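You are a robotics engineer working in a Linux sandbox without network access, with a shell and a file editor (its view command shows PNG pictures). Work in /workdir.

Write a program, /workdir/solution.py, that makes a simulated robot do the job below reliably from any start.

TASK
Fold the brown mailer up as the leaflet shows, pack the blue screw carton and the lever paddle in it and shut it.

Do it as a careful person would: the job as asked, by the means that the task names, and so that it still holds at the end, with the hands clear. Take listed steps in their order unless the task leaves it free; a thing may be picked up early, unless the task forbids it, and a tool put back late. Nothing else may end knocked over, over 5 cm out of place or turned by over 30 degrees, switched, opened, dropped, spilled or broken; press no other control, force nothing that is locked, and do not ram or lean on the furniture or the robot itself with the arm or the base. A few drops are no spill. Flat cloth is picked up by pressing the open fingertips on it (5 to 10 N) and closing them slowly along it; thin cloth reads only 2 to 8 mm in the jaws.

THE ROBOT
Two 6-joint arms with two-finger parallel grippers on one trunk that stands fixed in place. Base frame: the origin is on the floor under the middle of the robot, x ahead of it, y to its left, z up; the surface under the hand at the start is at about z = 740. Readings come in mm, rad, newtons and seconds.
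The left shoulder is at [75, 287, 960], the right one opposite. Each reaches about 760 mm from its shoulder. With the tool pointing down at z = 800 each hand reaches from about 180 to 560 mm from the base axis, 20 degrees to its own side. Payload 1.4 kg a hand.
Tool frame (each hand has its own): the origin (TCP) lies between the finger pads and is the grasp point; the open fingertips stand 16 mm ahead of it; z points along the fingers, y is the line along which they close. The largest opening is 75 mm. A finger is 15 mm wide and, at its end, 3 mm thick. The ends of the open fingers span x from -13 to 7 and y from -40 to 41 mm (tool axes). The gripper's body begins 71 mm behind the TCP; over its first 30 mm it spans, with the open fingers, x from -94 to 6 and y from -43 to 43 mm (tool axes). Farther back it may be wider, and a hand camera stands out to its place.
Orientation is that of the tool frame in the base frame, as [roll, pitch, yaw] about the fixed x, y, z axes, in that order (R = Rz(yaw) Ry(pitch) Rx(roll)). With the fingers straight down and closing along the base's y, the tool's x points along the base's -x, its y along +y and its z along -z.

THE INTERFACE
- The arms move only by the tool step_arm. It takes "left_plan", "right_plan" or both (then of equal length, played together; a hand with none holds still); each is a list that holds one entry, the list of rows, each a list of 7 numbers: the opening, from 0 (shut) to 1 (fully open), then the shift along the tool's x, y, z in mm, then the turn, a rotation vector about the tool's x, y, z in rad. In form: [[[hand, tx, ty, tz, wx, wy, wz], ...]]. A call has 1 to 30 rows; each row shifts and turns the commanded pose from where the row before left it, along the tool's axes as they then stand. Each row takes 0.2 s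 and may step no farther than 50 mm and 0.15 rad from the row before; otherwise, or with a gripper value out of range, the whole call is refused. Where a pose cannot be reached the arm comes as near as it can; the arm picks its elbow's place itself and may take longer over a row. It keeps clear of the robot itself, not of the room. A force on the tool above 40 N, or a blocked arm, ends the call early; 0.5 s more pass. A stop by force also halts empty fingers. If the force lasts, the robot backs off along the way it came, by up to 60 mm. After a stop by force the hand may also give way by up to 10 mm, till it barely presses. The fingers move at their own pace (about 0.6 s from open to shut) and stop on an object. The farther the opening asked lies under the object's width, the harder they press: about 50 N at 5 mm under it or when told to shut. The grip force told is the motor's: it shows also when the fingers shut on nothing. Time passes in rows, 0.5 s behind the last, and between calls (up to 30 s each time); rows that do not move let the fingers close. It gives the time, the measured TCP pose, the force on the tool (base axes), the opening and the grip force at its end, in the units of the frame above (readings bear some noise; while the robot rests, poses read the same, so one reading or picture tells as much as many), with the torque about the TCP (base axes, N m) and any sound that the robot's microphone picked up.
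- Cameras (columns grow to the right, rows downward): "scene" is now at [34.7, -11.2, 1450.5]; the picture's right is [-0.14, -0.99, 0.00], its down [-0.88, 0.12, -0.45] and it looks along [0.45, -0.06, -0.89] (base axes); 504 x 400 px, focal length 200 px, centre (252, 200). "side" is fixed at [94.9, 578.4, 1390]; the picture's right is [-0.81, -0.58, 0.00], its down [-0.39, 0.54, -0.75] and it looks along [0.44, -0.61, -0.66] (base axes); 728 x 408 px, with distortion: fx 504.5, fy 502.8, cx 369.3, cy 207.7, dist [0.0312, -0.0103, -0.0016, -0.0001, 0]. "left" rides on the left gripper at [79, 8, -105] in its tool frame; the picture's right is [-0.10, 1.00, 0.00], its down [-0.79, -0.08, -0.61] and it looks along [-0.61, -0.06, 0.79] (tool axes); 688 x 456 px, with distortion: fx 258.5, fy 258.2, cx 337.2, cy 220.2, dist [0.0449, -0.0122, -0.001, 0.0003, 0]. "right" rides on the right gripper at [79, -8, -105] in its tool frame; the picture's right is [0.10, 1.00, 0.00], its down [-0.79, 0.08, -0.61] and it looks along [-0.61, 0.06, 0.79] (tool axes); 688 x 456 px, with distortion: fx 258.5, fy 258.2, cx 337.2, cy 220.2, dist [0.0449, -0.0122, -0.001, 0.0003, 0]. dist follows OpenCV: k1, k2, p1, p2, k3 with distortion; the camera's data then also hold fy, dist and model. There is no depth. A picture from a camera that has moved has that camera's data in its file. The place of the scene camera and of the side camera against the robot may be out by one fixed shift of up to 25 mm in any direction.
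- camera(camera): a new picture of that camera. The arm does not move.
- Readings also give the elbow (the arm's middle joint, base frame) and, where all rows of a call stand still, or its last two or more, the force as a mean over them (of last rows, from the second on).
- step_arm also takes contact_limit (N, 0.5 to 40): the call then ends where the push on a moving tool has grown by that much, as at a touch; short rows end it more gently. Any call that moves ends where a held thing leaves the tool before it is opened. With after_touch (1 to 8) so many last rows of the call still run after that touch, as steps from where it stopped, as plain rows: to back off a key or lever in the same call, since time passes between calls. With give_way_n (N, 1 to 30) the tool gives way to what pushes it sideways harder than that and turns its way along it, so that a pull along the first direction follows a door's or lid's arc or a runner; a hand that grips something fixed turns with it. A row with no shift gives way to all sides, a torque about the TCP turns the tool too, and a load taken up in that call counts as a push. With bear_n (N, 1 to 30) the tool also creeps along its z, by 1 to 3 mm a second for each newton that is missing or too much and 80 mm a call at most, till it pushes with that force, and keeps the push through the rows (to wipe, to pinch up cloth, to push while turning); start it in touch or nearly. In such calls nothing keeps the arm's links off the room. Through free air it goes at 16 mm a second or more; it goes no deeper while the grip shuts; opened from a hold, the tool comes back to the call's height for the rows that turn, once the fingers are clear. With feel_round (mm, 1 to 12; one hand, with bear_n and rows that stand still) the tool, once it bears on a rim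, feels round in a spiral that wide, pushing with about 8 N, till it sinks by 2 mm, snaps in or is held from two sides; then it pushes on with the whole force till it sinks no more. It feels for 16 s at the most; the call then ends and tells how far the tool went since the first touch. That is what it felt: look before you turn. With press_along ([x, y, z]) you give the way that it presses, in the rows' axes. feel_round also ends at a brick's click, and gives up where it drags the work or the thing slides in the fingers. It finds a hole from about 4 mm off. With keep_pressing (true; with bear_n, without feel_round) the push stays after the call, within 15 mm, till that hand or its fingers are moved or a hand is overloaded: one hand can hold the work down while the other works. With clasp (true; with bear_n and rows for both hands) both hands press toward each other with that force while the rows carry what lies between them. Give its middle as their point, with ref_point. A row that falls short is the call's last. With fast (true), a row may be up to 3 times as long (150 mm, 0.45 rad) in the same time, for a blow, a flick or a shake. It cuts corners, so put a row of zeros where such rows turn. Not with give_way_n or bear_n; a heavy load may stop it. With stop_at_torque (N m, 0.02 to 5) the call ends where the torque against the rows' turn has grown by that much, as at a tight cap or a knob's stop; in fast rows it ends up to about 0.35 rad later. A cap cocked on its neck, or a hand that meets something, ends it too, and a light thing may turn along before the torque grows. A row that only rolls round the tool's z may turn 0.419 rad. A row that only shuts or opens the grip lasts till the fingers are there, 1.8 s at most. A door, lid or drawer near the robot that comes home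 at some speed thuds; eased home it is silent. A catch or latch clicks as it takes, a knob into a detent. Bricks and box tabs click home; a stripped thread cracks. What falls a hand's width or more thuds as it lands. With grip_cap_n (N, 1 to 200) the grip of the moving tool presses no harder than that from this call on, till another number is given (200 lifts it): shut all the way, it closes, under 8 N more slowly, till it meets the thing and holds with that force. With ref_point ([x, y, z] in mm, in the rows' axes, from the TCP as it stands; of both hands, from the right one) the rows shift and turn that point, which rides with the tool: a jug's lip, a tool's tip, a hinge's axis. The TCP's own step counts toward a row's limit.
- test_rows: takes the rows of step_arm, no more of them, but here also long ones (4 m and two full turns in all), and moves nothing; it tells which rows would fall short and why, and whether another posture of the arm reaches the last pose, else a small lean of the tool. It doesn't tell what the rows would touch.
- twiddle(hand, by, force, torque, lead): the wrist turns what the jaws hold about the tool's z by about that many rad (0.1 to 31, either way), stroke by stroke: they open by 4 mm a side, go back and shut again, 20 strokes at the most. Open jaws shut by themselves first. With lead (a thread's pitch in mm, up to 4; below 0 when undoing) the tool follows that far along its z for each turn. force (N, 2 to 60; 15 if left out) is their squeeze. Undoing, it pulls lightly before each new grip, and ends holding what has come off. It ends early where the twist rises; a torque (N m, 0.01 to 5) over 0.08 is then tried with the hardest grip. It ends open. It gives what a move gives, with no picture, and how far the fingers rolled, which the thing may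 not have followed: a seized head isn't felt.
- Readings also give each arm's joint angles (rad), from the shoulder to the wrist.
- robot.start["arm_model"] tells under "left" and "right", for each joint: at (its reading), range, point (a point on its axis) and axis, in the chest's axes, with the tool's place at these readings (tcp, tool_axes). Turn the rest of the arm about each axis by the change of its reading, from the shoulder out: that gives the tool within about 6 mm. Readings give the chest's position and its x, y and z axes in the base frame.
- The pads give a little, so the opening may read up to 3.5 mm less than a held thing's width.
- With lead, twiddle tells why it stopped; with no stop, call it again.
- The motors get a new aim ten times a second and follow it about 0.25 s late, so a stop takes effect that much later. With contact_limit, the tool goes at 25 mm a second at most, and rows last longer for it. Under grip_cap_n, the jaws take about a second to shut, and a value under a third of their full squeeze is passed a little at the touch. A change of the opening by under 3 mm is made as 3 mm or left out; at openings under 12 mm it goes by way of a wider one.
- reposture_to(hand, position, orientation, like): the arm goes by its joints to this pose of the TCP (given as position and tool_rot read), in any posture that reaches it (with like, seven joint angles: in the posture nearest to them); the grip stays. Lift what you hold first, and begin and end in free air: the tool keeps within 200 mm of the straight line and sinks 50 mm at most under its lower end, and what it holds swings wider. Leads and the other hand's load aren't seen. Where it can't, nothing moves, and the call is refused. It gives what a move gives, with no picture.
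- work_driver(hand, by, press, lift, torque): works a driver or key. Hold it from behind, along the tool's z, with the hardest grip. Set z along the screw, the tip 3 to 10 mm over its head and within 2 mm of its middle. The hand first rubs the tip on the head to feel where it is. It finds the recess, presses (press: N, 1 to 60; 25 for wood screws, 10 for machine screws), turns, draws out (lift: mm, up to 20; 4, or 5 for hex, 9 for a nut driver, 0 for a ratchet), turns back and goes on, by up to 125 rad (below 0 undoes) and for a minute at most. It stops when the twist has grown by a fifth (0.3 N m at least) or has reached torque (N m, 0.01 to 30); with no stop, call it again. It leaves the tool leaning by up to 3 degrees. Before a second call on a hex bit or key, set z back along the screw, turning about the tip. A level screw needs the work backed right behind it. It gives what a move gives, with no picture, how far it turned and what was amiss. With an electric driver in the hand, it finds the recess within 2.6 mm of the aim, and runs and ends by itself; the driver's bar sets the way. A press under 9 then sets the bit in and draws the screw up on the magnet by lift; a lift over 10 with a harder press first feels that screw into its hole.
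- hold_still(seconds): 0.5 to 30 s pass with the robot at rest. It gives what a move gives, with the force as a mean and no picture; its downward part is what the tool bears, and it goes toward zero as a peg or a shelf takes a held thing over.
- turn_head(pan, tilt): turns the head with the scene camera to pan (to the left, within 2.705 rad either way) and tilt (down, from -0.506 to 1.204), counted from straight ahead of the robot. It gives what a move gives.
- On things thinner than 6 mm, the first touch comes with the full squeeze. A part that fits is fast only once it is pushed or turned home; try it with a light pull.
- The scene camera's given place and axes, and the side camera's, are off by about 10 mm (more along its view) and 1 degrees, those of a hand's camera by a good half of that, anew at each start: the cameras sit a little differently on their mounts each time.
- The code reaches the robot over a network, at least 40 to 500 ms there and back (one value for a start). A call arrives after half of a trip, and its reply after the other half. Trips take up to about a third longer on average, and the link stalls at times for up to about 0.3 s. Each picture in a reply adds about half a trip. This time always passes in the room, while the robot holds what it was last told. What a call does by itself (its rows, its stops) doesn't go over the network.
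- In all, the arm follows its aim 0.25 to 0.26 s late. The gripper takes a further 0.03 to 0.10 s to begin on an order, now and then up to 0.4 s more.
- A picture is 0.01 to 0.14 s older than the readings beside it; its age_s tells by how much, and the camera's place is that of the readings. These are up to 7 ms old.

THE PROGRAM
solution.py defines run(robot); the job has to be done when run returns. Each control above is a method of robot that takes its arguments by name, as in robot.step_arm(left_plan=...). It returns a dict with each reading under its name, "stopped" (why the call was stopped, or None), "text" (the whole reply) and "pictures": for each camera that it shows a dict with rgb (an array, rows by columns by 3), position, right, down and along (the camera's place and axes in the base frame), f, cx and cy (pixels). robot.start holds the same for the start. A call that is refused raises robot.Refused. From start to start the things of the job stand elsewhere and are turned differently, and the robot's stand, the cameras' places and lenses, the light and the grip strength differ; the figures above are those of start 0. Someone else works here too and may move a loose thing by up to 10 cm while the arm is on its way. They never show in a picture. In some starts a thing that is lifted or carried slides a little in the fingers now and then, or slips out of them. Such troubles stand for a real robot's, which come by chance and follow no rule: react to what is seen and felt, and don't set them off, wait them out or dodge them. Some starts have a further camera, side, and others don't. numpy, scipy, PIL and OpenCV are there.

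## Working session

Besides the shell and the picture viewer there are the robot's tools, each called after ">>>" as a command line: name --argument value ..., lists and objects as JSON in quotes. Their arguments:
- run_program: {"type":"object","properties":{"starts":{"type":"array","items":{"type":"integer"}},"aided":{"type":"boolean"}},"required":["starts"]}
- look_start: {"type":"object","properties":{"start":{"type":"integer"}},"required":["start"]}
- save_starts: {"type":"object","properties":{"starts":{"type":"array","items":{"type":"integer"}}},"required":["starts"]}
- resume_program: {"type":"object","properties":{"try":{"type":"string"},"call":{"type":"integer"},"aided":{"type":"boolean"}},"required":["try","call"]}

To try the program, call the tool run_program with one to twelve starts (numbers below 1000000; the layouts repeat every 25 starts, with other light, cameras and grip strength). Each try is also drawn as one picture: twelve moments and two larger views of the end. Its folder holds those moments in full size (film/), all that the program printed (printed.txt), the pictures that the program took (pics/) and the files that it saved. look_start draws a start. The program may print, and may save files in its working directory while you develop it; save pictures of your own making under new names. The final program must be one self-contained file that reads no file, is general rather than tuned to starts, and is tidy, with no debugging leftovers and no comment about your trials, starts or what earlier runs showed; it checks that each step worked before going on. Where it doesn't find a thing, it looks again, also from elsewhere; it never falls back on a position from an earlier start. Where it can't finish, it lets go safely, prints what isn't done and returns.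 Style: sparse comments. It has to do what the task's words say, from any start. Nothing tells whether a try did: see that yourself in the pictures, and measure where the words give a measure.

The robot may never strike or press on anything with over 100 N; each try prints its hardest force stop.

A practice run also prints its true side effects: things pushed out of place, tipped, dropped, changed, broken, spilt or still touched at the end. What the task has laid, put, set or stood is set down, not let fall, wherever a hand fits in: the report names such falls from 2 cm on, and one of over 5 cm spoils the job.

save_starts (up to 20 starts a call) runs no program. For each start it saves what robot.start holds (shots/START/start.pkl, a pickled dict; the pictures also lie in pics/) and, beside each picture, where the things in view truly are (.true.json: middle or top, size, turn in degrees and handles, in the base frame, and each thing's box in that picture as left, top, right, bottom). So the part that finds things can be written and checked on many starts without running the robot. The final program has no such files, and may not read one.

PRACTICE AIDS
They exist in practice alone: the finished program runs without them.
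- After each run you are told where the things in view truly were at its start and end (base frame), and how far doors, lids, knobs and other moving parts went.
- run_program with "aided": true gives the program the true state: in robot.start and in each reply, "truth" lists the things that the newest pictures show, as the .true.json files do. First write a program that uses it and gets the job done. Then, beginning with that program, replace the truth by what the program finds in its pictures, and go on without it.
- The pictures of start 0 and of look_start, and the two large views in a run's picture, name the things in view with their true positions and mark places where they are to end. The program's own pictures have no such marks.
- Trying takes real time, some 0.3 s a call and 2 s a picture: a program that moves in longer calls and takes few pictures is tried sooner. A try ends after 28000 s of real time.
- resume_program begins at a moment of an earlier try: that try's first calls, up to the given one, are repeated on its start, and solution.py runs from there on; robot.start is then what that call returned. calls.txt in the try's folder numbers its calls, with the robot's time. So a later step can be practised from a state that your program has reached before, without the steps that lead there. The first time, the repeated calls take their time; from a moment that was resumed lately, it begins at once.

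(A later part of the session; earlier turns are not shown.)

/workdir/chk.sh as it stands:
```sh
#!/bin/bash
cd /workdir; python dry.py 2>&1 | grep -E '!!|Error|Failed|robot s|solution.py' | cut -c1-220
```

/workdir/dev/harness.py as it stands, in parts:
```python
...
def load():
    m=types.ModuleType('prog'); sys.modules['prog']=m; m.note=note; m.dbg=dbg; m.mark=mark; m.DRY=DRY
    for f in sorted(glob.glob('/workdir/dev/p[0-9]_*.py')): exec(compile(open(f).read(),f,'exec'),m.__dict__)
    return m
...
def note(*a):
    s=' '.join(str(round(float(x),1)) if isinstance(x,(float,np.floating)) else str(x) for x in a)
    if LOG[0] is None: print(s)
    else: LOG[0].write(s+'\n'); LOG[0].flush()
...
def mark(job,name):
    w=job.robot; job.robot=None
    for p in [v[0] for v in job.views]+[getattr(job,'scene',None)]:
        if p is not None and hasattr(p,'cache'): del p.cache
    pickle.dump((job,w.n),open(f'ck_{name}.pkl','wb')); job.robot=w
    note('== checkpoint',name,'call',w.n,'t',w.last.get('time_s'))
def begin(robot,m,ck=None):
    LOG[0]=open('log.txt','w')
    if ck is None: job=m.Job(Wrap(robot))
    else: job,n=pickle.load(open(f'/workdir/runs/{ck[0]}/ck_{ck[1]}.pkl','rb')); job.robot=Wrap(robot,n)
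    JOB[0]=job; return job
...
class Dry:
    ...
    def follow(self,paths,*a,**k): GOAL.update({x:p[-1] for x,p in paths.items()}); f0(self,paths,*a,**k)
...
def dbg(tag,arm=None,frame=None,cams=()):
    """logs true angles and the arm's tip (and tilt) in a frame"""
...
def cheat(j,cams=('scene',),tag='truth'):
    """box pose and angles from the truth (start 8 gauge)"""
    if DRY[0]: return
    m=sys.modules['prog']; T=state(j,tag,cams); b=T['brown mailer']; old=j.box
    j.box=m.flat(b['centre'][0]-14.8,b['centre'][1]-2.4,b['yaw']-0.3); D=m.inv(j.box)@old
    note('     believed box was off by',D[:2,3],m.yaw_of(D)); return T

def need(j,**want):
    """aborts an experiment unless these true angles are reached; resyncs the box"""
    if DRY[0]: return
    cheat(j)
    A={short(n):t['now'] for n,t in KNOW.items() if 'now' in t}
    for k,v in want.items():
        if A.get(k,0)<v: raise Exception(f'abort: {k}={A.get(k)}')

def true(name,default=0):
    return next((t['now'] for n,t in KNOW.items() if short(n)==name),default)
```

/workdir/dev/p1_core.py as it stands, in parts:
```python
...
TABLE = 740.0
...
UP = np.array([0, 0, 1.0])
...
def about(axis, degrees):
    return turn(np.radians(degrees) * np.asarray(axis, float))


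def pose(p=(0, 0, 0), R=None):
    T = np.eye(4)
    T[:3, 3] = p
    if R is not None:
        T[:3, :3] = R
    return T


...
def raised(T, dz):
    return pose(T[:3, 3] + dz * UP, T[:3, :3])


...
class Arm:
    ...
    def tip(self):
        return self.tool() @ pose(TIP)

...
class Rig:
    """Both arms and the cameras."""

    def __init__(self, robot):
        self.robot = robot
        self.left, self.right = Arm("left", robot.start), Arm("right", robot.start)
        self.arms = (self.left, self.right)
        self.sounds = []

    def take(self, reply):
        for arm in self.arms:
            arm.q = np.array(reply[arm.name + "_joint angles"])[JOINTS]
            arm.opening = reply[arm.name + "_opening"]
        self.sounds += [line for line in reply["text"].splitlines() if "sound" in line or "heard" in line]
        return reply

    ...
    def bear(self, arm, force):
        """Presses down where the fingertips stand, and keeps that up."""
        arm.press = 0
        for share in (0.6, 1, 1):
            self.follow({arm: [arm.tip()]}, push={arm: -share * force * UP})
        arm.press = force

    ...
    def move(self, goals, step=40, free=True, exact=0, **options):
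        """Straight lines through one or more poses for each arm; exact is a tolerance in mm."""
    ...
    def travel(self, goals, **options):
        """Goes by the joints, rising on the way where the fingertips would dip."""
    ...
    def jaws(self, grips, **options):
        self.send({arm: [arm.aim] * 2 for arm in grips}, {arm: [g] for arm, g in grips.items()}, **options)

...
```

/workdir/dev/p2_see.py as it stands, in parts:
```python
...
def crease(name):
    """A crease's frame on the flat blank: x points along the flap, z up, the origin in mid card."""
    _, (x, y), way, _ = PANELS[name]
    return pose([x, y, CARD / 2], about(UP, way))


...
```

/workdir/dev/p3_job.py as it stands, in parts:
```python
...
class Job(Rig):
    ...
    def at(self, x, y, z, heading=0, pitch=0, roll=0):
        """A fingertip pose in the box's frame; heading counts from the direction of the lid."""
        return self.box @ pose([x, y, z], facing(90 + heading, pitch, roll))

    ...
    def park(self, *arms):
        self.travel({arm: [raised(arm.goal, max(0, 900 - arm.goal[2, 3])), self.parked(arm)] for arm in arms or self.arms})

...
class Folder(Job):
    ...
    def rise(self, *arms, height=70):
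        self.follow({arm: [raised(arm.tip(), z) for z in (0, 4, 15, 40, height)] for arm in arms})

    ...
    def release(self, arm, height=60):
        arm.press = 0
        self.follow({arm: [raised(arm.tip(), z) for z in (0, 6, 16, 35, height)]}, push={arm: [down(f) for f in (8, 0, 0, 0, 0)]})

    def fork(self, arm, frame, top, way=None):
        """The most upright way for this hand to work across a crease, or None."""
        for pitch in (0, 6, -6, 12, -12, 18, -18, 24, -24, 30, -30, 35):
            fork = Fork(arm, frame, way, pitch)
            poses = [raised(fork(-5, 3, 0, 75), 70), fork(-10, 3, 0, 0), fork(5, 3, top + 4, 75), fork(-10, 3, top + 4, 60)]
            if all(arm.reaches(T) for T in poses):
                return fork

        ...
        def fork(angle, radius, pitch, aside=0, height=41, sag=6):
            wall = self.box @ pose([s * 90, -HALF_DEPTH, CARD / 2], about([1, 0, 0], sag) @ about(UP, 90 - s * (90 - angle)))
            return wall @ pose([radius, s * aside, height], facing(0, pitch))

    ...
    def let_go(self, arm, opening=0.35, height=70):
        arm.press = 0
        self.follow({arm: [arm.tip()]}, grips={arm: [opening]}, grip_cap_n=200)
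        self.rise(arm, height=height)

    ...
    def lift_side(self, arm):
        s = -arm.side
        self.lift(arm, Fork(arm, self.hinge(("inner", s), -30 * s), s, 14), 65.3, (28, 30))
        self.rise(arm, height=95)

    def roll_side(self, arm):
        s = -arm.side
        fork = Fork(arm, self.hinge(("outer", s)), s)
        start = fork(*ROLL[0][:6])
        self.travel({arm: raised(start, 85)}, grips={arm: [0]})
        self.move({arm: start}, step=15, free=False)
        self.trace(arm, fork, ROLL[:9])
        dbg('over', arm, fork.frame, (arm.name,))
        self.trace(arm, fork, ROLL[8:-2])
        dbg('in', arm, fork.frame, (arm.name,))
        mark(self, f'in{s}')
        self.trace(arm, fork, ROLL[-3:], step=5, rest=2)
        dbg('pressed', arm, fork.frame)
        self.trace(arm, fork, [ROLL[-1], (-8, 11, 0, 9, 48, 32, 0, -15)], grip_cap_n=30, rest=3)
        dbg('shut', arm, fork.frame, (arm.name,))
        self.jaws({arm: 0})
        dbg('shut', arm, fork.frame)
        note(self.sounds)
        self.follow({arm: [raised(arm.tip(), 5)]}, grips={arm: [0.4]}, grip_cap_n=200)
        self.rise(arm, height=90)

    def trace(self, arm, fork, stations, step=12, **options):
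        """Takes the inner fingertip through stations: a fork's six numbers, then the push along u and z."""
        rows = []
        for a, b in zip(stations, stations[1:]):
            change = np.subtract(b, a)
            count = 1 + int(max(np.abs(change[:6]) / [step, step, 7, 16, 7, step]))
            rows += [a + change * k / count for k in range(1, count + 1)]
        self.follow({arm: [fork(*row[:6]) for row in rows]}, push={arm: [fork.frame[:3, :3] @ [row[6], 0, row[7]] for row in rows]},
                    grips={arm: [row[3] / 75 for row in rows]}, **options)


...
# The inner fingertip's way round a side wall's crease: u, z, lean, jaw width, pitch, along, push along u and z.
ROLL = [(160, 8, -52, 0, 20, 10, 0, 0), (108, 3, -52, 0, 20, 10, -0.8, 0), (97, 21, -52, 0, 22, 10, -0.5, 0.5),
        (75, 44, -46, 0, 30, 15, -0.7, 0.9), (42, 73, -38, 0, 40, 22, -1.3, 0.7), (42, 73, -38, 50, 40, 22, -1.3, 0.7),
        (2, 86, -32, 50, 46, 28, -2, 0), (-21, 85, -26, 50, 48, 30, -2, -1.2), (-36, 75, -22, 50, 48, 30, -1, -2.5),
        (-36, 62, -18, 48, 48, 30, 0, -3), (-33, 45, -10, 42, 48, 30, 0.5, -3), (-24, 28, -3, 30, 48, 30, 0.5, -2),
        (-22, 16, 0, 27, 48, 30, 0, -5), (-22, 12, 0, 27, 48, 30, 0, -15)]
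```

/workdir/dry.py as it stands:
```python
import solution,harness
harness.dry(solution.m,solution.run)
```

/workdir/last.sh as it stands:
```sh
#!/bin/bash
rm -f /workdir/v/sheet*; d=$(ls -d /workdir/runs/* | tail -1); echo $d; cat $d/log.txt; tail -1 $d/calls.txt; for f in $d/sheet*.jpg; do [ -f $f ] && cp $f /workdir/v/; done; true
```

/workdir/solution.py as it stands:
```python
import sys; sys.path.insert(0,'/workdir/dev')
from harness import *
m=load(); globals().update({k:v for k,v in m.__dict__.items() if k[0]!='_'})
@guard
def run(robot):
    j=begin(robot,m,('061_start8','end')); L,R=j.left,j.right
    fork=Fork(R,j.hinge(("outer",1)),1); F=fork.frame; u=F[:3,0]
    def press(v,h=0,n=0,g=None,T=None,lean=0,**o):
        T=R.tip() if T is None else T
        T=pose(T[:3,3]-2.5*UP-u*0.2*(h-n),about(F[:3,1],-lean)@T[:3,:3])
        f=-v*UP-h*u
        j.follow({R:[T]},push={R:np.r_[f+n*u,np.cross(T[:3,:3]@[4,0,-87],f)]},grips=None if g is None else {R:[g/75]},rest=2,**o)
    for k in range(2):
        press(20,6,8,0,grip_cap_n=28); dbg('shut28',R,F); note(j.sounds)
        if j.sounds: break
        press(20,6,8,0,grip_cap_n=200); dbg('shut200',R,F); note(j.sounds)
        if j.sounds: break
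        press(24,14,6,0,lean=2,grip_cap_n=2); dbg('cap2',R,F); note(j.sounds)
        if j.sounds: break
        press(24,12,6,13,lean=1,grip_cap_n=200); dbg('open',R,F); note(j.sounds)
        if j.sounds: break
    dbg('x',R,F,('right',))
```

```bash
cd /workdir && python - <<'E'
s=open('solution.py').read()
s=s.replace("'061_start8'","'062_start8'")
s=s[:s.index("    for k in range(2):")]+'''    for k,(v,h,g) in enumerate(((24,10,22),(26,14,22),(28,8,22))):
        press(v,h,0,g,grip_cap_n=200); dbg(f'{v} {h}',R,F); note(j.sounds, true('Rwall top'))
        if j.sounds: break
    j.follow({R:[R.tip()]},grips={R:[0.6]}); dbg('loose',R,F)
    j.rise(R,height=90); dbg('x',R,F,('right','scene'))
'''
open('solution.py','w').write(s)
E
./chk.sh
```

```text
 robot s 7.4
```

>>> resume_program --try "062_start8" --call 286 --aided true

```text
start 8: the program ran to its end; ended at 527 s after 5 calls; force stops 0; side effects: spares left back ear is still touched; picture: runs/063_start8/film.png
truly, at the start (base frame, mm): brown mailer middle [426.0, -13.0, 741.0], turned -79.0 degrees; blue screw carton middle [332.0, 430.0, 750.0], turned -137.0 degrees; brown mailer inside top [430.0, -12.0, 743.0], turned -79.0 degrees; lever paddle middle [528.0, -310.0, 748.0], turned -148.0 degrees; brown mailer left inner wall middle [388.0, 180.0, 741.0], turned to 0.0 degrees (shut 90.0, open 0.0); brown mailer right front ear middle [361.0, -143.0, 741.0], turned to -0.0 degrees (shut 90.0, open 0.0); brown mailer left wall top middle [395.0, 146.0, 741.0], turned to 0.0 degrees (shut 90.0, open 0.0); brown mailer left outer wall middle [402.0, 111.0, 741.0], turned to -0.0 degrees (shut 90.0, open 0.0); brown mailer front wall middle [339.0, -30.0, 741.0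], turned to 0.0 degrees (shut 90.0, open 0.0); brown mailer left front ear middle [318.0, 83.0, 741.0], turned to -0.0 degrees (shut 90.0, open 0.0); brown mailer right outer wall middle [450.0, -137.0, 741.0], turned to -0.0 degrees (shut 90.0, open 0.0); brown mailer right wall top middle [456.0, -172.0, 741.0], turned to 0.0 degrees (shut 90.0, open 0.0); brown mailer left back ear middle [490.0, 116.0, 741.0], turned to 0.0 degrees (shut 90.0, open 0.0); brown mailer right inner wall middle [463.0, -207.0, 741.0], turned to 0.0 degrees (shut 90.0, open 0.0); brown mailer right back ear middle [534.0, -109.0, 741.0], turned to 0.0 degrees (shut 90.0, open 0.0); brown mailer back wall middle [513.0, 4.0, 741.0], turned to -0.0 degrees (shut 90.0, open 0.0)
truly, at the end (base frame, mm): brown mailer middle [393.0, 1.0, 741.0], turned -85.0 degrees; blue screw carton middle [332.0, 430.0, 750.0], turned -137.0 degrees; brown mailer inside top [397.0, 2.0, 743.0], turned -85.0 degrees; lever paddle middle [528.0, -310.0, 748.0], turned -148.0 degrees; brown mailer left back ear middle [416.0, 96.0, 772.0], turned to 84.7 degrees (shut 90.0, open 0.0); brown mailer left front ear middle [352.0, 93.0, 773.0], turned to 79.2 degrees (shut 90.0, open 0.0); brown mailer left outer wall middle [383.0, 127.0, 742.0], turned to 0.0 degrees (shut 90.0, open 0.0); brown mailer right lid wing middle [481.0, -98.0, 856.0], turned to 0.1 degrees (shut 90.0, open 0.0); brown mailer right wall top middle [401.0, -88.0, 807.0], turned to 82.9 degrees (shut 90.0, open 0.0); brown mailer left wall top middle [380.0, 163.0, 742.0], turned to 0.3 degrees (shut 90.0, open 0.0); brown mailer lid middle [472.0, 8.0, 856.0], turned to -27.2 degrees (shut 90.0, open 0.0); brown mailer right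 inner wall middle [400.0, -84.0, 775.0], turned to 96.4 degrees (shut 90.0, open 0.0); brown mailer right outer wall middle [401.0, -91.0, 774.0], turned to 90.2 degrees (shut 90.0, open 0.0); brown mailer left lid wing middle [463.0, 114.0, 856.0], turned to 1.2 degrees (shut 90.0, open 0.0); brown mailer back wall middle [449.0, 6.0, 774.0], turned to 91.2 degrees (shut 90.0, open 0.0); brown mailer left inner wall middle [377.0, 198.0, 742.0], turned to 0.1 degrees (shut 90.0, open 0.0)
truly, parts that move: brown mailer left inner wall turns from 90 (shut) to 0 (open) degrees: 0 at the start, 0 to 0.1 on the way, 0.1 at the end; brown mailer right front ear turns from 90 (shut) to 0 (open) degrees: -0 at the start, -0 to 90.1 on the way, 89.8 at the end; brown mailer left wall top turns from 90 (shut) to 0 (open) degrees: 0 at the start, 0 to 0.3 on the way, 0.3 at the end; brown mailer left outer wall turns from 90 (shut) to 0 (open) degrees: -0 at the start, -0 to -0 on the way, 0 at the end; brown mailer front wall turns from 90 (shut) to 0 (open) degrees: 0 at the start, 0 to 87.9 on the way, 87.9 at the end; brown mailer left front ear turns from 90 (shut) to 0 (open) degrees: -0 at the start, -0 to 79.2 on the way, 79.2 at the end; brown mailer right outer wall turns from 90 (shut) to 0 (open) degrees: -0 at the start, -0 to 90.4 on the way, 90.2 at the end; brown mailer right wall top turns from 90 (shut) to 0 (open) degrees: 0 at the start, 0 to 82.9 on the way, 82.9 at the end
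```

```bash
cd /workdir && ./last.sh | cut -c1-200
```

```text
/workdir/runs/063_start8
  [ 287 heard : click, click ]
#287 24 10 | box [393.0, 1.0, 741.0] -85.0 0 | back=91 front=86 Lbe=85 Lfe=79 Rfe=90 Rinner=96 Router=90
     tip [-11.4  35.7  14.8] goal [-8.2 33.  10.4] rot err [ 1.  -0.4  0.1] F [-14.7   8.4 -28.2] open 23.5 grip 6.2
['heard: click, click'] 0
#288 loose | box [393.0, 1.0, 741.0] -85.0 0 | back=91 front=88 Lbe=85 Lfe=79 Rfe=90 Rinner=96 Router=90
     tip [-18.2  38.4  18.3] goal [-11.4  35.7  14.8] rot err [0.4 1.4 0.3] F [ 2.3 -2.2 -3.8] open 44.5 grip 0.3
#291 x | box [393.0, 1.0, 741.0] -85.0 0 | back=91 Lbe=85 Lfe=79 lid=-27 Rinner=96 Router=90 Rwall top=83
     tip [-16.6  43.9 113.4] goal [-18.2  38.4 108.3] rot err [ 1.1  0.6 -0.5] F [-2.9  0.3  8.9] open 44.5 grip 0.1
== checkpoint end call 291 t 526.1
real s 20.9 {'step_arm': array([ 3., 17.,  6.]), 'camera': array([2., 3., 0.])}
291 526.9 s camera
```

```bash
cd /workdir
for r in 055 057 058; do echo "--- $r"; tail -n +6 runs/${r}_start8/solution.py; done; cat runs/055_start8/log.txt | cut -c1-170 | tail -32
```

```text
--- 055
    j=begin(robot,m,('054_start8','left')); L,R=j.left,j.right
    j.release(R,110); j.park(R); j.steady(L); dbg('held',L,None)
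    j.fold_ear(R,1,1); j.turn_ear(R,1); need(j,Rfe=65,Rbe=65)
    mark(j,'ears')
    j.lift_side(R); need(j)
    mark(j,'lifted')
    for f in (-1,1): j.right_wall(R,1,f); dbg('righted',R,None)
    need(j); mark(j,'righted')
    j.roll_side(R); dbg('done',R,None,('scene','right'))
--- 057
    j=begin(robot,m,('055_start8','lifted')); L,R=j.left,j.right
    j.release(L,110); j.right_wall(L,1,23); j.jaws({L:0},grip_cap_n=30); j.bear(L,16); dbg('clamped',L,None)
    need(j,back=84); j.right_wall(R,-1,90-true('front',85)); j.let_go(R)
    need(j,back=84,front=84); mark(j,'righted')
    j.roll_side(R); dbg('done',R,None,('scene','right'))
--- 058
    j=begin(robot,m,('057_start8','in1')); L,R=j.left,j.right
    fork=Fork(R,j.hinge(("outer",1)),1); F=fork.frame
    j.trace(R,fork,[ROLL[-3],(-20,22,0,24,48,30,0,-2),(-8,18,0,9,48,30,0,-4)],grip_cap_n=30,rest=3)
    j.jaws({R:0}); dbg('shut',R,F,('right',))
    mark(j,'shut')
    def press(f,g=None,lean=0,**o):
        T=R.tip(); T=pose(T[:3,3],fork(0,0,lean,0,48)[:3,:3])
        j.follow({R:[T]},push={R:down(f)},grips=None if g is None else {R:[g]},rest=2,**o)
    note('strength',R.strength(R.tip(),50))
    press(15,12/75,grip_cap_n=200); dbg('loose',R,F)
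    press(28); dbg('p28',R,F)
    press(32); dbg('p32',R,F); note(j.sounds)
    press(30,0,grip_cap_n=8); dbg('cap8',R,F)
    for lean in (4,-4,0):
        press(30,None,lean); dbg(f'lean{lean}',R,F)
    press(30,0,grip_cap_n=40); dbg('cap40',R,F,('right',)); note(j.sounds)
    press(30,12/75,grip_cap_n=200); dbg('loose',R,F)
    press(30,16/75); dbg('looser',R,F); note(j.sounds)
     tip [ 88.8 -28.7  28. ] goal [ 88. -29.  28.] rot err [ 0.3 -0.1 -0.1] F [-2.5  1.1 -5.3] open 2.6 grip 13.6
#243 ear pressed | box [401.0, 1.0, 741.0] -91.0 0 | back=67 front=92 Lbe=93 Lfe=79 Rbe=88 Rfe=91 Rinner=14
     tip [ 89.7 -22.7  22.5] goal [ 88.  -19.3  16.8] rot err [-0.3 -0.6  0.8] F [-9.3 16.2 -9.1] open 2.6 grip 13.9
#245 righted | box [401.0, 1.0, 741.0] -91.0 0 | back=67 front=91 Lbe=93 Lfe=79 Rbe=88 Rfe=82 Rinner=14
     tip [ 81.8 -10.4  93.2] goal [ 87.2 -16.4  87.9] rot err [1.3 1.  0.1] F [ 2.  -0.7  6.6] open 26.6 grip 0.1
#248 ear pinched | box [401.0, 1.0, 741.0] -91.0 0 | back=67 front=91 Lbe=93 Lfe=79 Rbe=91 Rfe=81 Rinner=14
     tip [88.9 31.4 32.1] goal [88. 29. 32.] rot err [ 0.2  0.1 -0.6] F [ 0.8 -3.4 -5.2] open 2.5 grip 21.6
#249 ear pressed | box [401.0, 1.0, 741.0] -91.0 0 | back=74 front=91 Lbe=93 Lfe=79 Rbe=92 Rfe=81 Rinner=14
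     tip [86.6 25.4 26. ] goal [88.  13.4 14. ] rot err [ 2.6  0.3 -0.7] F [ -0.2  -3.6 -12.7] open 2.5 grip 21.0
#251 righted | box [401.0, 1.0, 741.0] -91.0 0 | back=74 front=91 Lbe=93 Lfe=79 lid=-27 Rbe=88 Rfe=81
     tip [90.7 29.1 92.8] goal [93.  20.8 87.5] rot err [ 1.3  1.1 -0.4] F [ 0.2 -2.6  8.6] open 26.5 grip 0.0
#252 truth | box [401.0, 1.0, 741.0] -91.0 0 | back=74 front=91 Lbe=93 Lfe=79 lid=-27 Rbe=88 Rfe=81
     believed box was off by [ 0. -1.] -0.0
== checkpoint righted call 252 t 465.3
#256 over | box [401.0, 1.0, 741.0] -91.0 0 | back=74 front=86 Lbe=93 Lfe=79 lid=-27 Rfe=90 Rinner=66 Router=90 Rwall top=18
     tip [-19.1  31.4  68.6] goal [-12.8  30.   65.6] rot err [0.3 1.9 0.1] F [-8.6  7.8 -3.7] open 50.0 grip 0.7
  [ 257 STOPPED stopped in row 7 (right hand): the held thing left the tool; the comma forces before [0.2, -0.7, 21.8] [-5.4, -5.5, 4.1] after [0.6, 0.7, 3.7] [1.4, 2.5, 
#262 in | box [401.0, 1.0, 741.0] -91.0 0 | back=75 front=86 Lbe=93 Lfe=79 lid=-27 Rfe=90 Rinner=118 Router=90 Rwall top=27
     tip [-14.6  33.7  36.8] goal [-9.  30.  27.2] rot err [ 1.6  0.1 -0.1] F [ -6.5   9.4 -10.9] open 31.1 grip 7.2
== checkpoint in1 call 262 t 485.9
#263 pressed | box [401.0, 1.0, 741.0] -91.0 0 | back=75 front=86 Lbe=93 Lfe=79 lid=-27 Rfe=90 Rinner=116 Router=90 Rwall top=35
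     tip [-14.9  29.5  24.1] goal [-8.5 30.  12. ] rot err [1.4 0.6 0.6] F [-13.6  17.5 -31. ] open 28.3 grip 14.7
#265 shut | box [401.0, 1.0, 741.0] -91.0 0 | back=76 front=86 Lbe=93 Lfe=79 lid=-27 Rfe=90 Rinner=117 Router=90 Rwall top=43
     tip [-12.8  29.9  20.6] goal [-3.5 32.  11. ] rot err [1.3 1.7 1.2] F [ -3.8  13.2 -29.6] open 22.9 grip 25.2
#266 shut | box [401.0, 1.0, 741.0] -91.0 0 | back=76 front=86 Lbe=93 Lfe=79 lid=-27 Rfe=90 Rinner=118 Router=90 Rwall top=48
     tip [-11.5  30.8  20.4] goal [-3.5 32.  11. ] rot err [1.4 1.6 1.1] F [ -4.4  12.7 -29.1] open 18.1 grip 23.3
[]
  [ 268 STOPPED stopped in row 6 (right hand): the held thing left the tool; the comma forces before [-0.3, -0.2, 24.4] [6.9, 5.5, -9.1] after [0.3, 1.5, 4.8] [1.3, 1.7, 
#274 done | box [401.0, 1.0, 741.0] -91.0 0 | back=77 front=86 Lbe=93 Lfe=79 lid=-27 Rfe=84 Rinner=69 Router=51 Rwall top=22
     tip [ 74.8  42.5 127.6] goal [ 77.7  33.5 117.9] rot err [ 2.   1.6 -0.4] F [-1.4 -0.7  9. ] open 29.8 grip 0.0
== checkpoint end call 274 t 501.8
real s 323.5 {'step_arm': array([ 72., 310., 162.]), 'camera': array([10., 12.,  0.])}
```

```bash
cd /workdir && python - <<'E'
s=open('dev/p1_core.py').read()
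s=s.replace('''        self.sounds += [line for line in reply["text"].splitlines() if "sound" in line or "heard" in line]
''','''        self.clicks += str(reply.get("heard")).count("click")
''').replace("        self.sounds = []\n","        self.clicks = 0\n").replace('''    """Both arms and the cameras."""
''','''    """Both arms and the cameras."""
    clicks = 0
''')
open('dev/p1_core.py','w').write(s)
s=open('dev/p3_job.py').read()
a=s.index("        self.trace(arm, fork, ROLL[8:-2])"); b=s.index("    def trace(")
s=s[:a]+'''        self.trace(arm, fork, ROLL[8:], rest=2)
        dbg('in', arm, fork.frame, (arm.name,))
        return self.latch(arm, fork.frame)

    def latch(self, arm, crease):
        """Works the tabs into their slots: the rail behind the fingers drags the rim down, the jaws draw the tabs over."""
        outward, clicks = crease[:3, 0], self.clicks

        def drag(weight, inward, opening, cap, lean=0, tips=6):
            T = arm.tip()
            T = pose(T[:3, 3] - 2.5 * UP + 0.2 * (tips - inward) * outward, about(crease[:3, 1], -lean) @ T[:3, :3])
            force = -weight * UP - inward * outward
            self.follow({arm: [T]}, push={arm: np.r_[force + tips * outward, np.cross(T[:3, :3] @ RAIL, force)]},
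                        grips={arm: [opening / 75]}, grip_cap_n=cap, rest=2)
            dbg(f'drag {weight} {inward} {opening} {cap}', arm, crease)

        drag(12, 0, 15, 200, tips=0)
        drag(20, 2, 15, 200, tips=0)
        drag(22, 8, 15, 200, tips=0)
        for _ in range(4):
            drag(20, 6, 0, 28, tips=8)
            drag(20, 6, 0, 200, tips=8)
            for _ in range(3):
                if self.clicks == clicks:
                    drag(24, 14, 0, 2, lean=2)
            if self.clicks == clicks:
                drag(24, 10, 22, 200, tips=0)
            if self.clicks > clicks:
                return True

    def clamp_side(self, arm):
        """Takes the finished side wall between the jaws and holds the mailer down by it."""
        s = -arm.side
        T = self.at(s * 89.5, 0, 30, 0, 24)
        self.travel({arm: [raised(arm.goal, max(0, TABLE + 100 - arm.goal[2, 3])), raised(T, 70)]}, grips={arm: [0.5]}, grip_cap_n=200)
        self.move({arm: T}, step=18, free=False)
        self.jaws({arm: 0}, grip_cap_n=25)
        self.bear(arm, 16)

'''+s[b:]
a=s.index("ROLL = [")
s=s[:a]+'''ROLL = [(160, 8, -52, 0, 20, 10, 0, 0), (108, 3, -52, 0, 20, 10, -0.8, 0), (97, 21, -52, 0, 22, 10, -0.5, 0.5),
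        (75, 44, -46, 0, 30, 15, -0.7, 0.9), (42, 73, -38, 0, 40, 22, -1.3, 0.7), (42, 73, -38, 50, 40, 22, -1.3, 0.7),
        (2, 86, -32, 50, 46, 28, -2, 0), (-21, 85, -26, 50, 48, 30, -2, -1.2), (-36, 75, -22, 50, 48, 30, -1, -2.5),
        (-36, 62, -18, 48, 48, 30, 0, -3), (-33, 45, -10, 42, 48, 30, 0.5, -3), (-24, 30, -3, 30, 48, 32, 0.5, -2),
        (-18, 24, 0, 22, 49, 33, 0, -2), (-11, 21, 0, 15, 49, 33, 0, -4)]
RAIL = np.array([4, 0, -87])
'''
open('dev/p3_job.py','w').write(s)
E
cat > solution.py <<'E'
import sys; sys.path.insert(0,'/workdir/dev')
from harness import *
m=load(); globals().update({k:v for k,v in m.__dict__.items() if k[0]!='_'})
@guard
def run(robot):
    j=begin(robot,m,('063_start8','end')); L,R=j.left,j.right
    j.clamp_side(R); j.let_go(L); cheat(j)
    j.lift_side(L); need(j,Linner=10)
    mark(j,'lifted')
    ok=j.roll_side(L); note('latched',ok)
    j.let_go(L,0.55,90); j.let_go(R,0.55,90); j.park(); cheat(j,('scene','side') if 0 else ('scene',))
E
./chk.sh
```

```text
  !! clearance arms/platform [179.7   7.6] ['run:8', 'lift_side:307', 'lift:196', 'plant:124']
  !! clearance arms/platform [180.6   6.4] ['run:8', 'lift_side:307', 'lift:196', 'plant:124']
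  !! clearance arms/platform [13.1 43.8] ['run:10', 'roll_side:320', 'latch:344', 'drag:330']
  !! clearance arms/platform [ 9.7 43.8] ['run:10', 'roll_side:320', 'latch:342', 'drag:330']
  !! clearance arms/platform [ 2.4 43.8] ['run:10', 'roll_side:320', 'latch:342', 'drag:330']
  !! clearance arms/platform [-4.4 43.8] ['run:10', 'roll_side:320', 'latch:342', 'drag:330']
  !! clearance arms/platform [-14.4  43.8] ['run:10', 'roll_side:320', 'latch:344', 'drag:330']
  !! clearance arms/platform [-10.   43.8] ['run:10', 'roll_side:320', 'latch:342', 'drag:330']
  !! clearance arms/platform [-13.4  43.8] ['run:10', 'roll_side:320', 'latch:342', 'drag:330']
  !! clearance arms/platform [-14.8  43.8] ['run:10', 'roll_side:320', 'latch:342', 'drag:330']
  !! clearance arms/platform [-26.1  43.8] ['run:10', 'roll_side:320', 'latch:344', 'drag:330']
  !! clearance arms/platform [-22.2  43.8] ['run:11', 'let_go:295']
  !! clearance arms/platform [-46.5  43.8] ['run:11', 'let_go:296', 'rise:116']
  !! clearance arms/platform [-33.7  78.2] ['run:11', 'let_go:295']
  !! clearance arms/platform [-33.6  78.9] ['run:11', 'let_go:296', 'rise:116']
  !! clearance arms/platform [-28.9 104. ] ['run:11', 'park:22']
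 robot s 96.0
```

>>> resume_program --try "063_start8" --call 291 --aided true

```text
start 8: the program ran to its end; ended at 542 s after 10 calls; force stops 1, the hardest at 40 N; side effects: spares is still touched; spares right side is still touched; spares right inner is still touched; picture: runs/064_start8/film.png
truly, at the start (base frame, mm): brown mailer middle [426.0, -13.0, 741.0], turned -79.0 degrees; blue screw carton middle [332.0, 430.0, 750.0], turned -137.0 degrees; brown mailer inside top [430.0, -12.0, 743.0], turned -79.0 degrees; lever paddle middle [528.0, -310.0, 748.0], turned -148.0 degrees; brown mailer left inner wall middle [388.0, 180.0, 741.0], turned to 0.0 degrees (shut 90.0, open 0.0); brown mailer right front ear middle [361.0, -143.0, 741.0], turned to -0.0 degrees (shut 90.0, open 0.0); brown mailer left wall top middle [395.0, 146.0, 741.0], turned to 0.0 degrees (shut 90.0, open 0.0); brown mailer left outer wall middle [402.0, 111.0, 741.0], turned to -0.0 degrees (shut 90.0, open 0.0); brown mailer front wall middle [339.0, -30.0, 741.0], turned to 0.0 degrees (shut 90.0, open 0.0); brown mailer left front ear middle [318.0, 83.0, 741.0], turned to -0.0 degrees (shut 90.0, open 0.0); brown mailer right outer wall middle [450.0, -137.0, 741.0], turned to -0.0 degrees (shut 90.0, open 0.0); brown mailer right wall top middle [456.0, -172.0, 741.0], turned to 0.0 degrees (shut 90.0, open 0.0); brown mailer left back ear middle [490.0, 116.0, 741.0], turned to 0.0 degrees (shut 90.0, open 0.0); brown mailer right inner wall middle [463.0, -207.0, 741.0], turned to 0.0 degrees (shut 90.0, open 0.0); brown mailer right back ear middle [534.0, -109.0, 741.0], turned to 0.0 degrees (shut 90.0, open 0.0); brown mailer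 back wall middle [513.0, 4.0, 741.0], turned to -0.0 degrees (shut 90.0, open 0.0)
truly, at the end (base frame, mm): brown mailer middle [393.0, 1.0, 741.0], turned -85.0 degrees; blue screw carton middle [332.0, 430.0, 750.0], turned -137.0 degrees; brown mailer inside top [397.0, 1.0, 743.0], turned -85.0 degrees; lever paddle middle [528.0, -310.0, 748.0], turned -148.0 degrees; brown mailer right inner wall middle [401.0, -86.0, 775.0], turned to 98.2 degrees (shut 90.0, open 0.0); brown mailer right outer wall middle [402.0, -92.0, 774.0], turned to 89.7 degrees (shut 90.0, open 0.0); brown mailer right wall top middle [402.0, -89.0, 807.0], turned to 82.2 degrees (shut 90.0, open 0.0); brown mailer left outer wall middle [382.0, 127.0, 742.0], turned to 0.0 degrees (shut 90.0, open 0.0); brown mailer right front ear middle [369.0, -92.0, 773.0], turned to 89.5 degrees (shut 90.0, open 0.0); brown mailer left back ear middle [416.0, 96.0, 772.0], turned to 84.3 degrees (shut 90.0, open 0.0); brown mailer left front ear middle [352.0, 92.0, 773.0], turned to 79.2 degrees (shut 90.0, open 0.0); brown mailer left wall top middle [379.0, 162.0, 742.0], turned to 0.2 degrees (shut 90.0, open 0.0); brown mailer left inner wall middle [376.0, 197.0, 742.0], turned to 0.1 degrees (shut 90.0, open 0.0); brown mailer front wall middle [336.0, -4.0, 774.0], turned to 88.1 degrees (shut 90.0, open 0.0); brown mailer back wall middle [449.0, 6.0, 774.0], turned to 91.1 degrees (shut 90.0, open 0.0); brown mailer right lid wing middle [482.0, -97.0, 856.0], turned to 0.1 degrees (shut 90.0, open 0.0)
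truly, parts that move: brown mailer left inner wall turns from 90 (shut) to 0 (open) degrees: 0 at the start, 0 to 0.1 on the way, 0.1 at the end; brown mailer right front ear turns from 90 (shut) to 0 (open) degrees: -0 at the start, -0 to 90.1 on the way, 89.5 at the end; brown mailer left wall top turns from 90 (shut) to 0 (open) degrees: 0 at the start, 0 to 0.3 on the way, 0.2 at the end; brown mailer left outer wall turns from 90 (shut) to 0 (open) degrees: -0 at the start, -0 to -0 on the way, 0 at the end; brown mailer front wall turns from 90 (shut) to 0 (open) degrees: 0 at the start, 0 to 88.1 on the way, 88.1 at the end; brown mailer left front ear turns from 90 (shut) to 0 (open) degrees: -0 at the start, -0 to 79.2 on the way, 79.2 at the end; brown mailer right outer wall turns from 90 (shut) to 0 (open) degrees: -0 at the start, -0 to 90.4 on the way, 89.7 at the end; brown mailer right wall top turns from 90 (shut) to 0 (open) degrees: 0 at the start, 0 to 82.2 on the way, 82.2 at the end
```

```bash
cd /workdir && ./last.sh | cut -c1-170
```

```text
/workdir/runs/064_start8
  [ 298 STOPPED stopped in row 2 (left hand): the force on the tool passed its limit a forces before [0.0, 0.3, 17.1] [2.4, 2.8, 16.8] after [-1.0, 0.7, 2.4] [-1.9, -0.8,
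Traceback (most recent call last):
  File "/workdir/dev/harness.py", line 70, in run
    try: f(robot)
         ~^^^^^^^
  File "solution.py", line 7, in run
    j.clamp_side(R); j.let_go(L); cheat(j)
                     ~~~~~~~~^^^
  File "/workdir/dev/p3_job.py", line 295, in let_go
    self.follow({arm: [arm.tip()]}, grips={arm: [opening]}, grip_cap_n=200)
    ~~~~~~~~~~~^^^^^^^^^^^^^^^^^^^^^^^^^^^^^^^^^^^^^^^^^^^^^^^^^^^^^^^^^^^^
  File "/workdir/dev/p1_core.py", line 311, in follow
    self.send(aims, grips, **options)
    ~~~~~~~~~^^^^^^^^^^^^^^^^^^^^^^^^
  File "/workdir/dev/p1_core.py", line 282, in send
    raise Failed(f"a move was cut short: {trouble} {reply.get(trouble, '')}")
prog.Failed: a move was cut short: stopped in row 2 (left hand): the force on the tool passed its limit at 40 N (the readings are from after the stop); the commanded pose

== checkpoint end call 301 t 542.3
real s 52.4 {'step_arm': array([10., 52., 15.])}
301 542.3 s step_arm
```

```bash
cd /workdir && python - <<'E'
s=open('dev/p3_job.py').read()
s=s.replace('''        arm.press = 0
        self.follow({arm: [arm.tip()]}, grips={arm: [opening]}, grip_cap_n=200)
        self.rise(arm, height=height)
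''','''        arm.press = 0
        T = arm.tip()
        self.follow({arm: [T] * 4 + [raised(T, 1)] * 2}, grips={arm: [arm.grip] * 3 + [opening]}, grip_cap_n=200)
        self.rise(arm, height=height)
''')
open('dev/p3_job.py','w').write(s)
E
./chk.sh | tail -1
```

```text
 robot s 99.0
```

>>> resume_program --try "063_start8" --call 291 --aided true

```text
start 8: the program ran to its end; ended at 613 s after 46 calls; force stops 0; side effects: none; picture: runs/065_start8/film.png
truly, at the start (base frame, mm): brown mailer middle [426.0, -13.0, 741.0], turned -79.0 degrees; blue screw carton middle [332.0, 430.0, 750.0], turned -137.0 degrees; brown mailer inside top [430.0, -12.0, 743.0], turned -79.0 degrees; lever paddle middle [528.0, -310.0, 748.0], turned -148.0 degrees; brown mailer left inner wall middle [388.0, 180.0, 741.0], turned to 0.0 degrees (shut 90.0, open 0.0); brown mailer right front ear middle [361.0, -143.0, 741.0], turned to -0.0 degrees (shut 90.0, open 0.0); brown mailer left wall top middle [395.0, 146.0, 741.0], turned to 0.0 degrees (shut 90.0, open 0.0); brown mailer left outer wall middle [402.0, 111.0, 741.0], turned to -0.0 degrees (shut 90.0, open 0.0); brown mailer front wall middle [339.0, -30.0, 741.0], turned to 0.0 degrees (shut 90.0, open 0.0); brown mailer left front ear middle [318.0, 83.0, 741.0], turned to -0.0 degrees (shut 90.0, open 0.0); brown mailer right outer wall middle [450.0, -137.0, 741.0], turned to -0.0 degrees (shut 90.0, open 0.0); brown mailer right wall top middle [456.0, -172.0, 741.0], turned to 0.0 degrees (shut 90.0, open 0.0); brown mailer left back ear middle [490.0, 116.0, 741.0], turned to 0.0 degrees (shut 90.0, open 0.0); brown mailer right inner wall middle [463.0, -207.0, 741.0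], turned to 0.0 degrees (shut 90.0, open 0.0); brown mailer right back ear middle [534.0, -109.0, 741.0], turned to 0.0 degrees (shut 90.0, open 0.0); brown mailer back wall middle [513.0, 4.0, 741.0], turned to -0.0 degrees (shut 90.0, open 0.0)
truly, at the end (base frame, mm): brown mailer middle [394.0, 0.0, 741.0], turned -85.0 degrees; blue screw carton middle [332.0, 430.0, 750.0], turned -137.0 degrees; brown mailer inside top [398.0, 0.0, 743.0], turned -85.0 degrees; lever paddle middle [528.0, -310.0, 748.0], turned -148.0 degrees; brown mailer left lid wing middle [465.0, 113.0, 856.0], turned to 1.2 degrees (shut 90.0, open 0.0); brown mailer left wall top middle [387.0, 90.0, 807.0], turned to 82.8 degrees (shut 90.0, open 0.0); brown mailer right wall top middle [402.0, -90.0, 807.0], turned to 81.0 degrees (shut 90.0, open 0.0); brown mailer right lid wing middle [484.0, -99.0, 856.0], turned to 0.1 degrees (shut 90.0, open 0.0); brown mailer left outer wall middle [387.0, 93.0, 774.0], turned to 89.6 degrees (shut 90.0, open 0.0); brown mailer left front ear middle [355.0, 87.0, 773.0], turned to 89.5 degrees (shut 90.0, open 0.0); brown mailer right outer wall middle [402.0, -93.0, 774.0], turned to 89.6 degrees (shut 90.0, open 0.0); brown mailer left inner wall middle [387.0, 86.0, 775.0], turned to 96.5 degrees (shut 90.0, open 0.0); brown mailer right inner wall middle [402.0, -86.0, 776.0], turned to 98.3 degrees (shut 90.0, open 0.0); brown mailer left back ear middle [418.0, 93.0, 772.0], turned to 89.5 degrees (shut 90.0, open 0.0)
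truly, parts that move: brown mailer left inner wall turns from 90 (shut) to 0 (open) degrees: 0 at the start, 0 to 125.7 on the way, 96.5 at the end; brown mailer right front ear turns from 90 (shut) to 0 (open) degrees: -0 at the start, -0 to -0 on the way, -0 at the end; brown mailer left wall top turns from 90 (shut) to 0 (open) degrees: 0 at the start, -0.2 to 83.4 on the way, 82.8 at the end; brown mailer left outer wall turns from 90 (shut) to 0 (open) degrees: -0 at the start, -0.3 to 90.4 on the way, 89.6 at the end; brown mailer front wall turns from 90 (shut) to 0 (open) degrees: 0 at the start, 0 to 89.1 on the way, 89.1 at the end; brown mailer left front ear turns from 90 (shut) to 0 (open) degrees: -0 at the start, -0 to 90.1 on the way, 89.5 at the end; brown mailer right outer wall turns from 90 (shut) to 0 (open) degrees: -0 at the start, -0 to 90.2 on the way, 89.6 at the end; brown mailer right wall top turns from 90 (shut) to 0 (open) degrees: 0 at the start, 0 to 82.9 on the way, 81 at the end
```

```bash
cd /workdir && ./last.sh | cut -c1-170
```

```text
/workdir/runs/065_start8
#300 truth | box [394.0, 1.0, 742.0] -85.0 0 | back=91 front=88 Lbe=84 Lfe=79 lid=-27 Rinner=98 Router=90 Rwall top=82
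     believed box was off by [ 0.8 -2.1] 0.0
lift 14 28
#309 stroke | box [393.0, 1.0, 742.0] -85.0 0 | back=91 front=88 Lbe=84 Lfe=79 Linner=29 Lwall top=2 lid=-27 Rinner=98 Router=90 Rwall top=82
     tip [24.1 -5.  22.4] goal [30.  -0.  18.8] rot err [0.  1.7 0.8] F [-11.3  -2.5 -31.5] open 66.4 grip 10.5
#312 stroke | box [393.0, 1.0, 742.0] -85.0 0 | back=91 front=88 Lbe=84 Lfe=79 Linner=42 lid=-27 Rinner=98 Router=90 Rwall top=82
     tip [23.9 -3.7 22.2] goal [28.4  0.  19.2] rot err [-0.5  0.8  1. ] F [ -9.8  -3.6 -30.8] open 63.7 grip 8.8
#315 truth | box [393.0, 1.0, 742.0] -85.0 0 | back=91 front=88 Lfe=79 Linner=16 lid=-27 Rinner=98 Router=90 Rwall top=82
     believed box was off by [0.1 1. ] 0.0
== checkpoint lifted call 315 t 568.4
#319 over | box [394.0, 1.0, 741.0] -85.0 0 | back=90 front=88 Lbe=90 Lfe=90 Linner=60 Louter=90 Lwall top=28 lid=-27 Rinner=98 Router=90 Rwall top=82
     tip [-17.9 -29.7  68.7] goal [-12.8 -30.   65.6] rot err [ 0.1  1.2 -0.6] F [-10.2  -7.9  -7.6] open 50.0 grip 0.7
#321 in | box [394.0, 1.0, 741.0] -85.0 0 | back=90 front=88 Lbe=90 Lfe=90 Linner=126 Louter=90 Lwall top=45 Rinner=98 Router=90 Rwall top=82
     tip [ -6.3 -32.   22.7] goal [ -3.5 -33.   21. ] rot err [ 0.2  0.3 -0.9] F [  3.3  -2.3 -13.7] open 15.4 grip 3.4
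#322 drag 12 0 15 200 | box [394.0, 1.0, 741.0] -85.0 0 | back=90 front=88 Lbe=90 Lfe=90 Linner=125 Louter=90 Lwall top=46 Rinner=98 Router=90 Rwall top=82
     tip [ -5.8 -30.8  21.7] goal [ -6.3 -32.   20.2] rot err [ 0.1 -0.1 -0. ] F [  0.9  -3.5 -21.8] open 15.2 grip 2.2
  [ 323 STOPPED stopped in row 1 (left hand): the held thing left the tool; the comman forces before [-3.7, -0.7, 21.7] [-1.2, 0.5, 15.8] after [-0.7, -0.9, 3.9] [-1.9, -
#327 drag 20 2 15 200 | box [394.0, 1.0, 741.0] -85.0 0 | back=90 front=88 Lbe=90 Lfe=90 Linner=117 Louter=90 Lwall top=55 Rinner=98 Router=90 Rwall top=82
     tip [ -4.7 -29.6  17. ] goal [ -6.2 -30.8  19.2] rot err [ 0.  -0.5  0. ] F [  1.1  -1.9 -25.3] open 15.1 grip 0.8
#328 drag 22 8 15 200 | box [394.0, 1.0, 741.0] -85.0 0 | back=90 front=88 Lbe=90 Lfe=90 Linner=101 Louter=90 Lwall top=72 Rinner=98 Router=90 Rwall top=82
     tip [ -6.6 -30.8  16.7] goal [ -6.3 -29.6  14.5] rot err [-1.  -0.3  0.5] F [-14.7  -8.8 -28.4] open 15.6 grip 4.5
#329 drag 20 6 0 28 | box [394.0, 1.0, 741.0] -85.0 0 | back=90 front=88 Lbe=91 Lfe=90 Linner=103 Louter=90 Lwall top=71 Rinner=98 Router=90 Rwall top=82
     tip [  0.2 -29.   14.6] goal [ -6.2 -30.8  14.2] rot err [ 0.3 -1.3  0.4] F [  1.9   0.  -30.7] open 14.1 grip 27.1
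#330 drag 20 6 0 200 | box [394.0, 0.0, 741.0] -85.0 0 | back=91 front=88 Lbe=90 Lfe=90 Linner=108 Louter=90 Lwall top=72 Rinner=98 Router=90 Rwall top=82
     tip [  3.1 -28.9  14.3] goal [  0.6 -29.   12.1] rot err [-0.1 -0.4  0.1] F [  2.8  -1.3 -30.5] open 8.8 grip 27.4
  [ 331 heard : click, click ]
#331 drag 24 14 0 2 | box [394.0, 0.0, 741.0] -85.0 0 | back=91 front=88 Lbe=90 Lfe=90 Linner=97 Louter=90 Lwall top=83 Rinner=98 Router=90 Rwall top=82
     tip [ -3.7 -30.5  15.7] goal [  1.5 -28.9  11.8] rot err [-0.6  0.7  0.8] F [-12.5  -5.8 -29.6] open 9.7 grip 32.4
latched True
#337 truth | box [394.0, 0.0, 741.0] -85.0 0 | Lbe=90 Lfe=90 Linner=96 Louter=90 Lwall top=83 Rinner=98 Router=90 Rwall top=81
     believed box was off by [-1.1 -0.9] 0.0
== checkpoint end call 337 t 611.9
real s 276.6 {'step_arm': array([ 41., 269.,  85.]), 'camera': array([5., 7., 0.])}
337 612.3 s camera
```

```bash
cd /workdir
ls runs/065_start8/film; grep -l -i leaflet v/* 2>/dev/null; ls pics | head; python - <<'E'
import cv2
im=cv2.imread('/workdir/runs/065_start8/film.png'); print(im.shape); cv2.imwrite('/workdir/v/a.jpg',cv2.resize(im[600:],None,fx=1.3,fy=1.3,interpolation=cv2.INTER_CUBIC))
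E
```

```text
00_526s.png
01_527s.png
02_527s.png
03_543s.png
04_543s.png
05_569s.png
06_569s.png
07_601s.png
08_601s.png
09_612s.png
10_612s.png
11_613s.png
(1000, 1280, 3)
```

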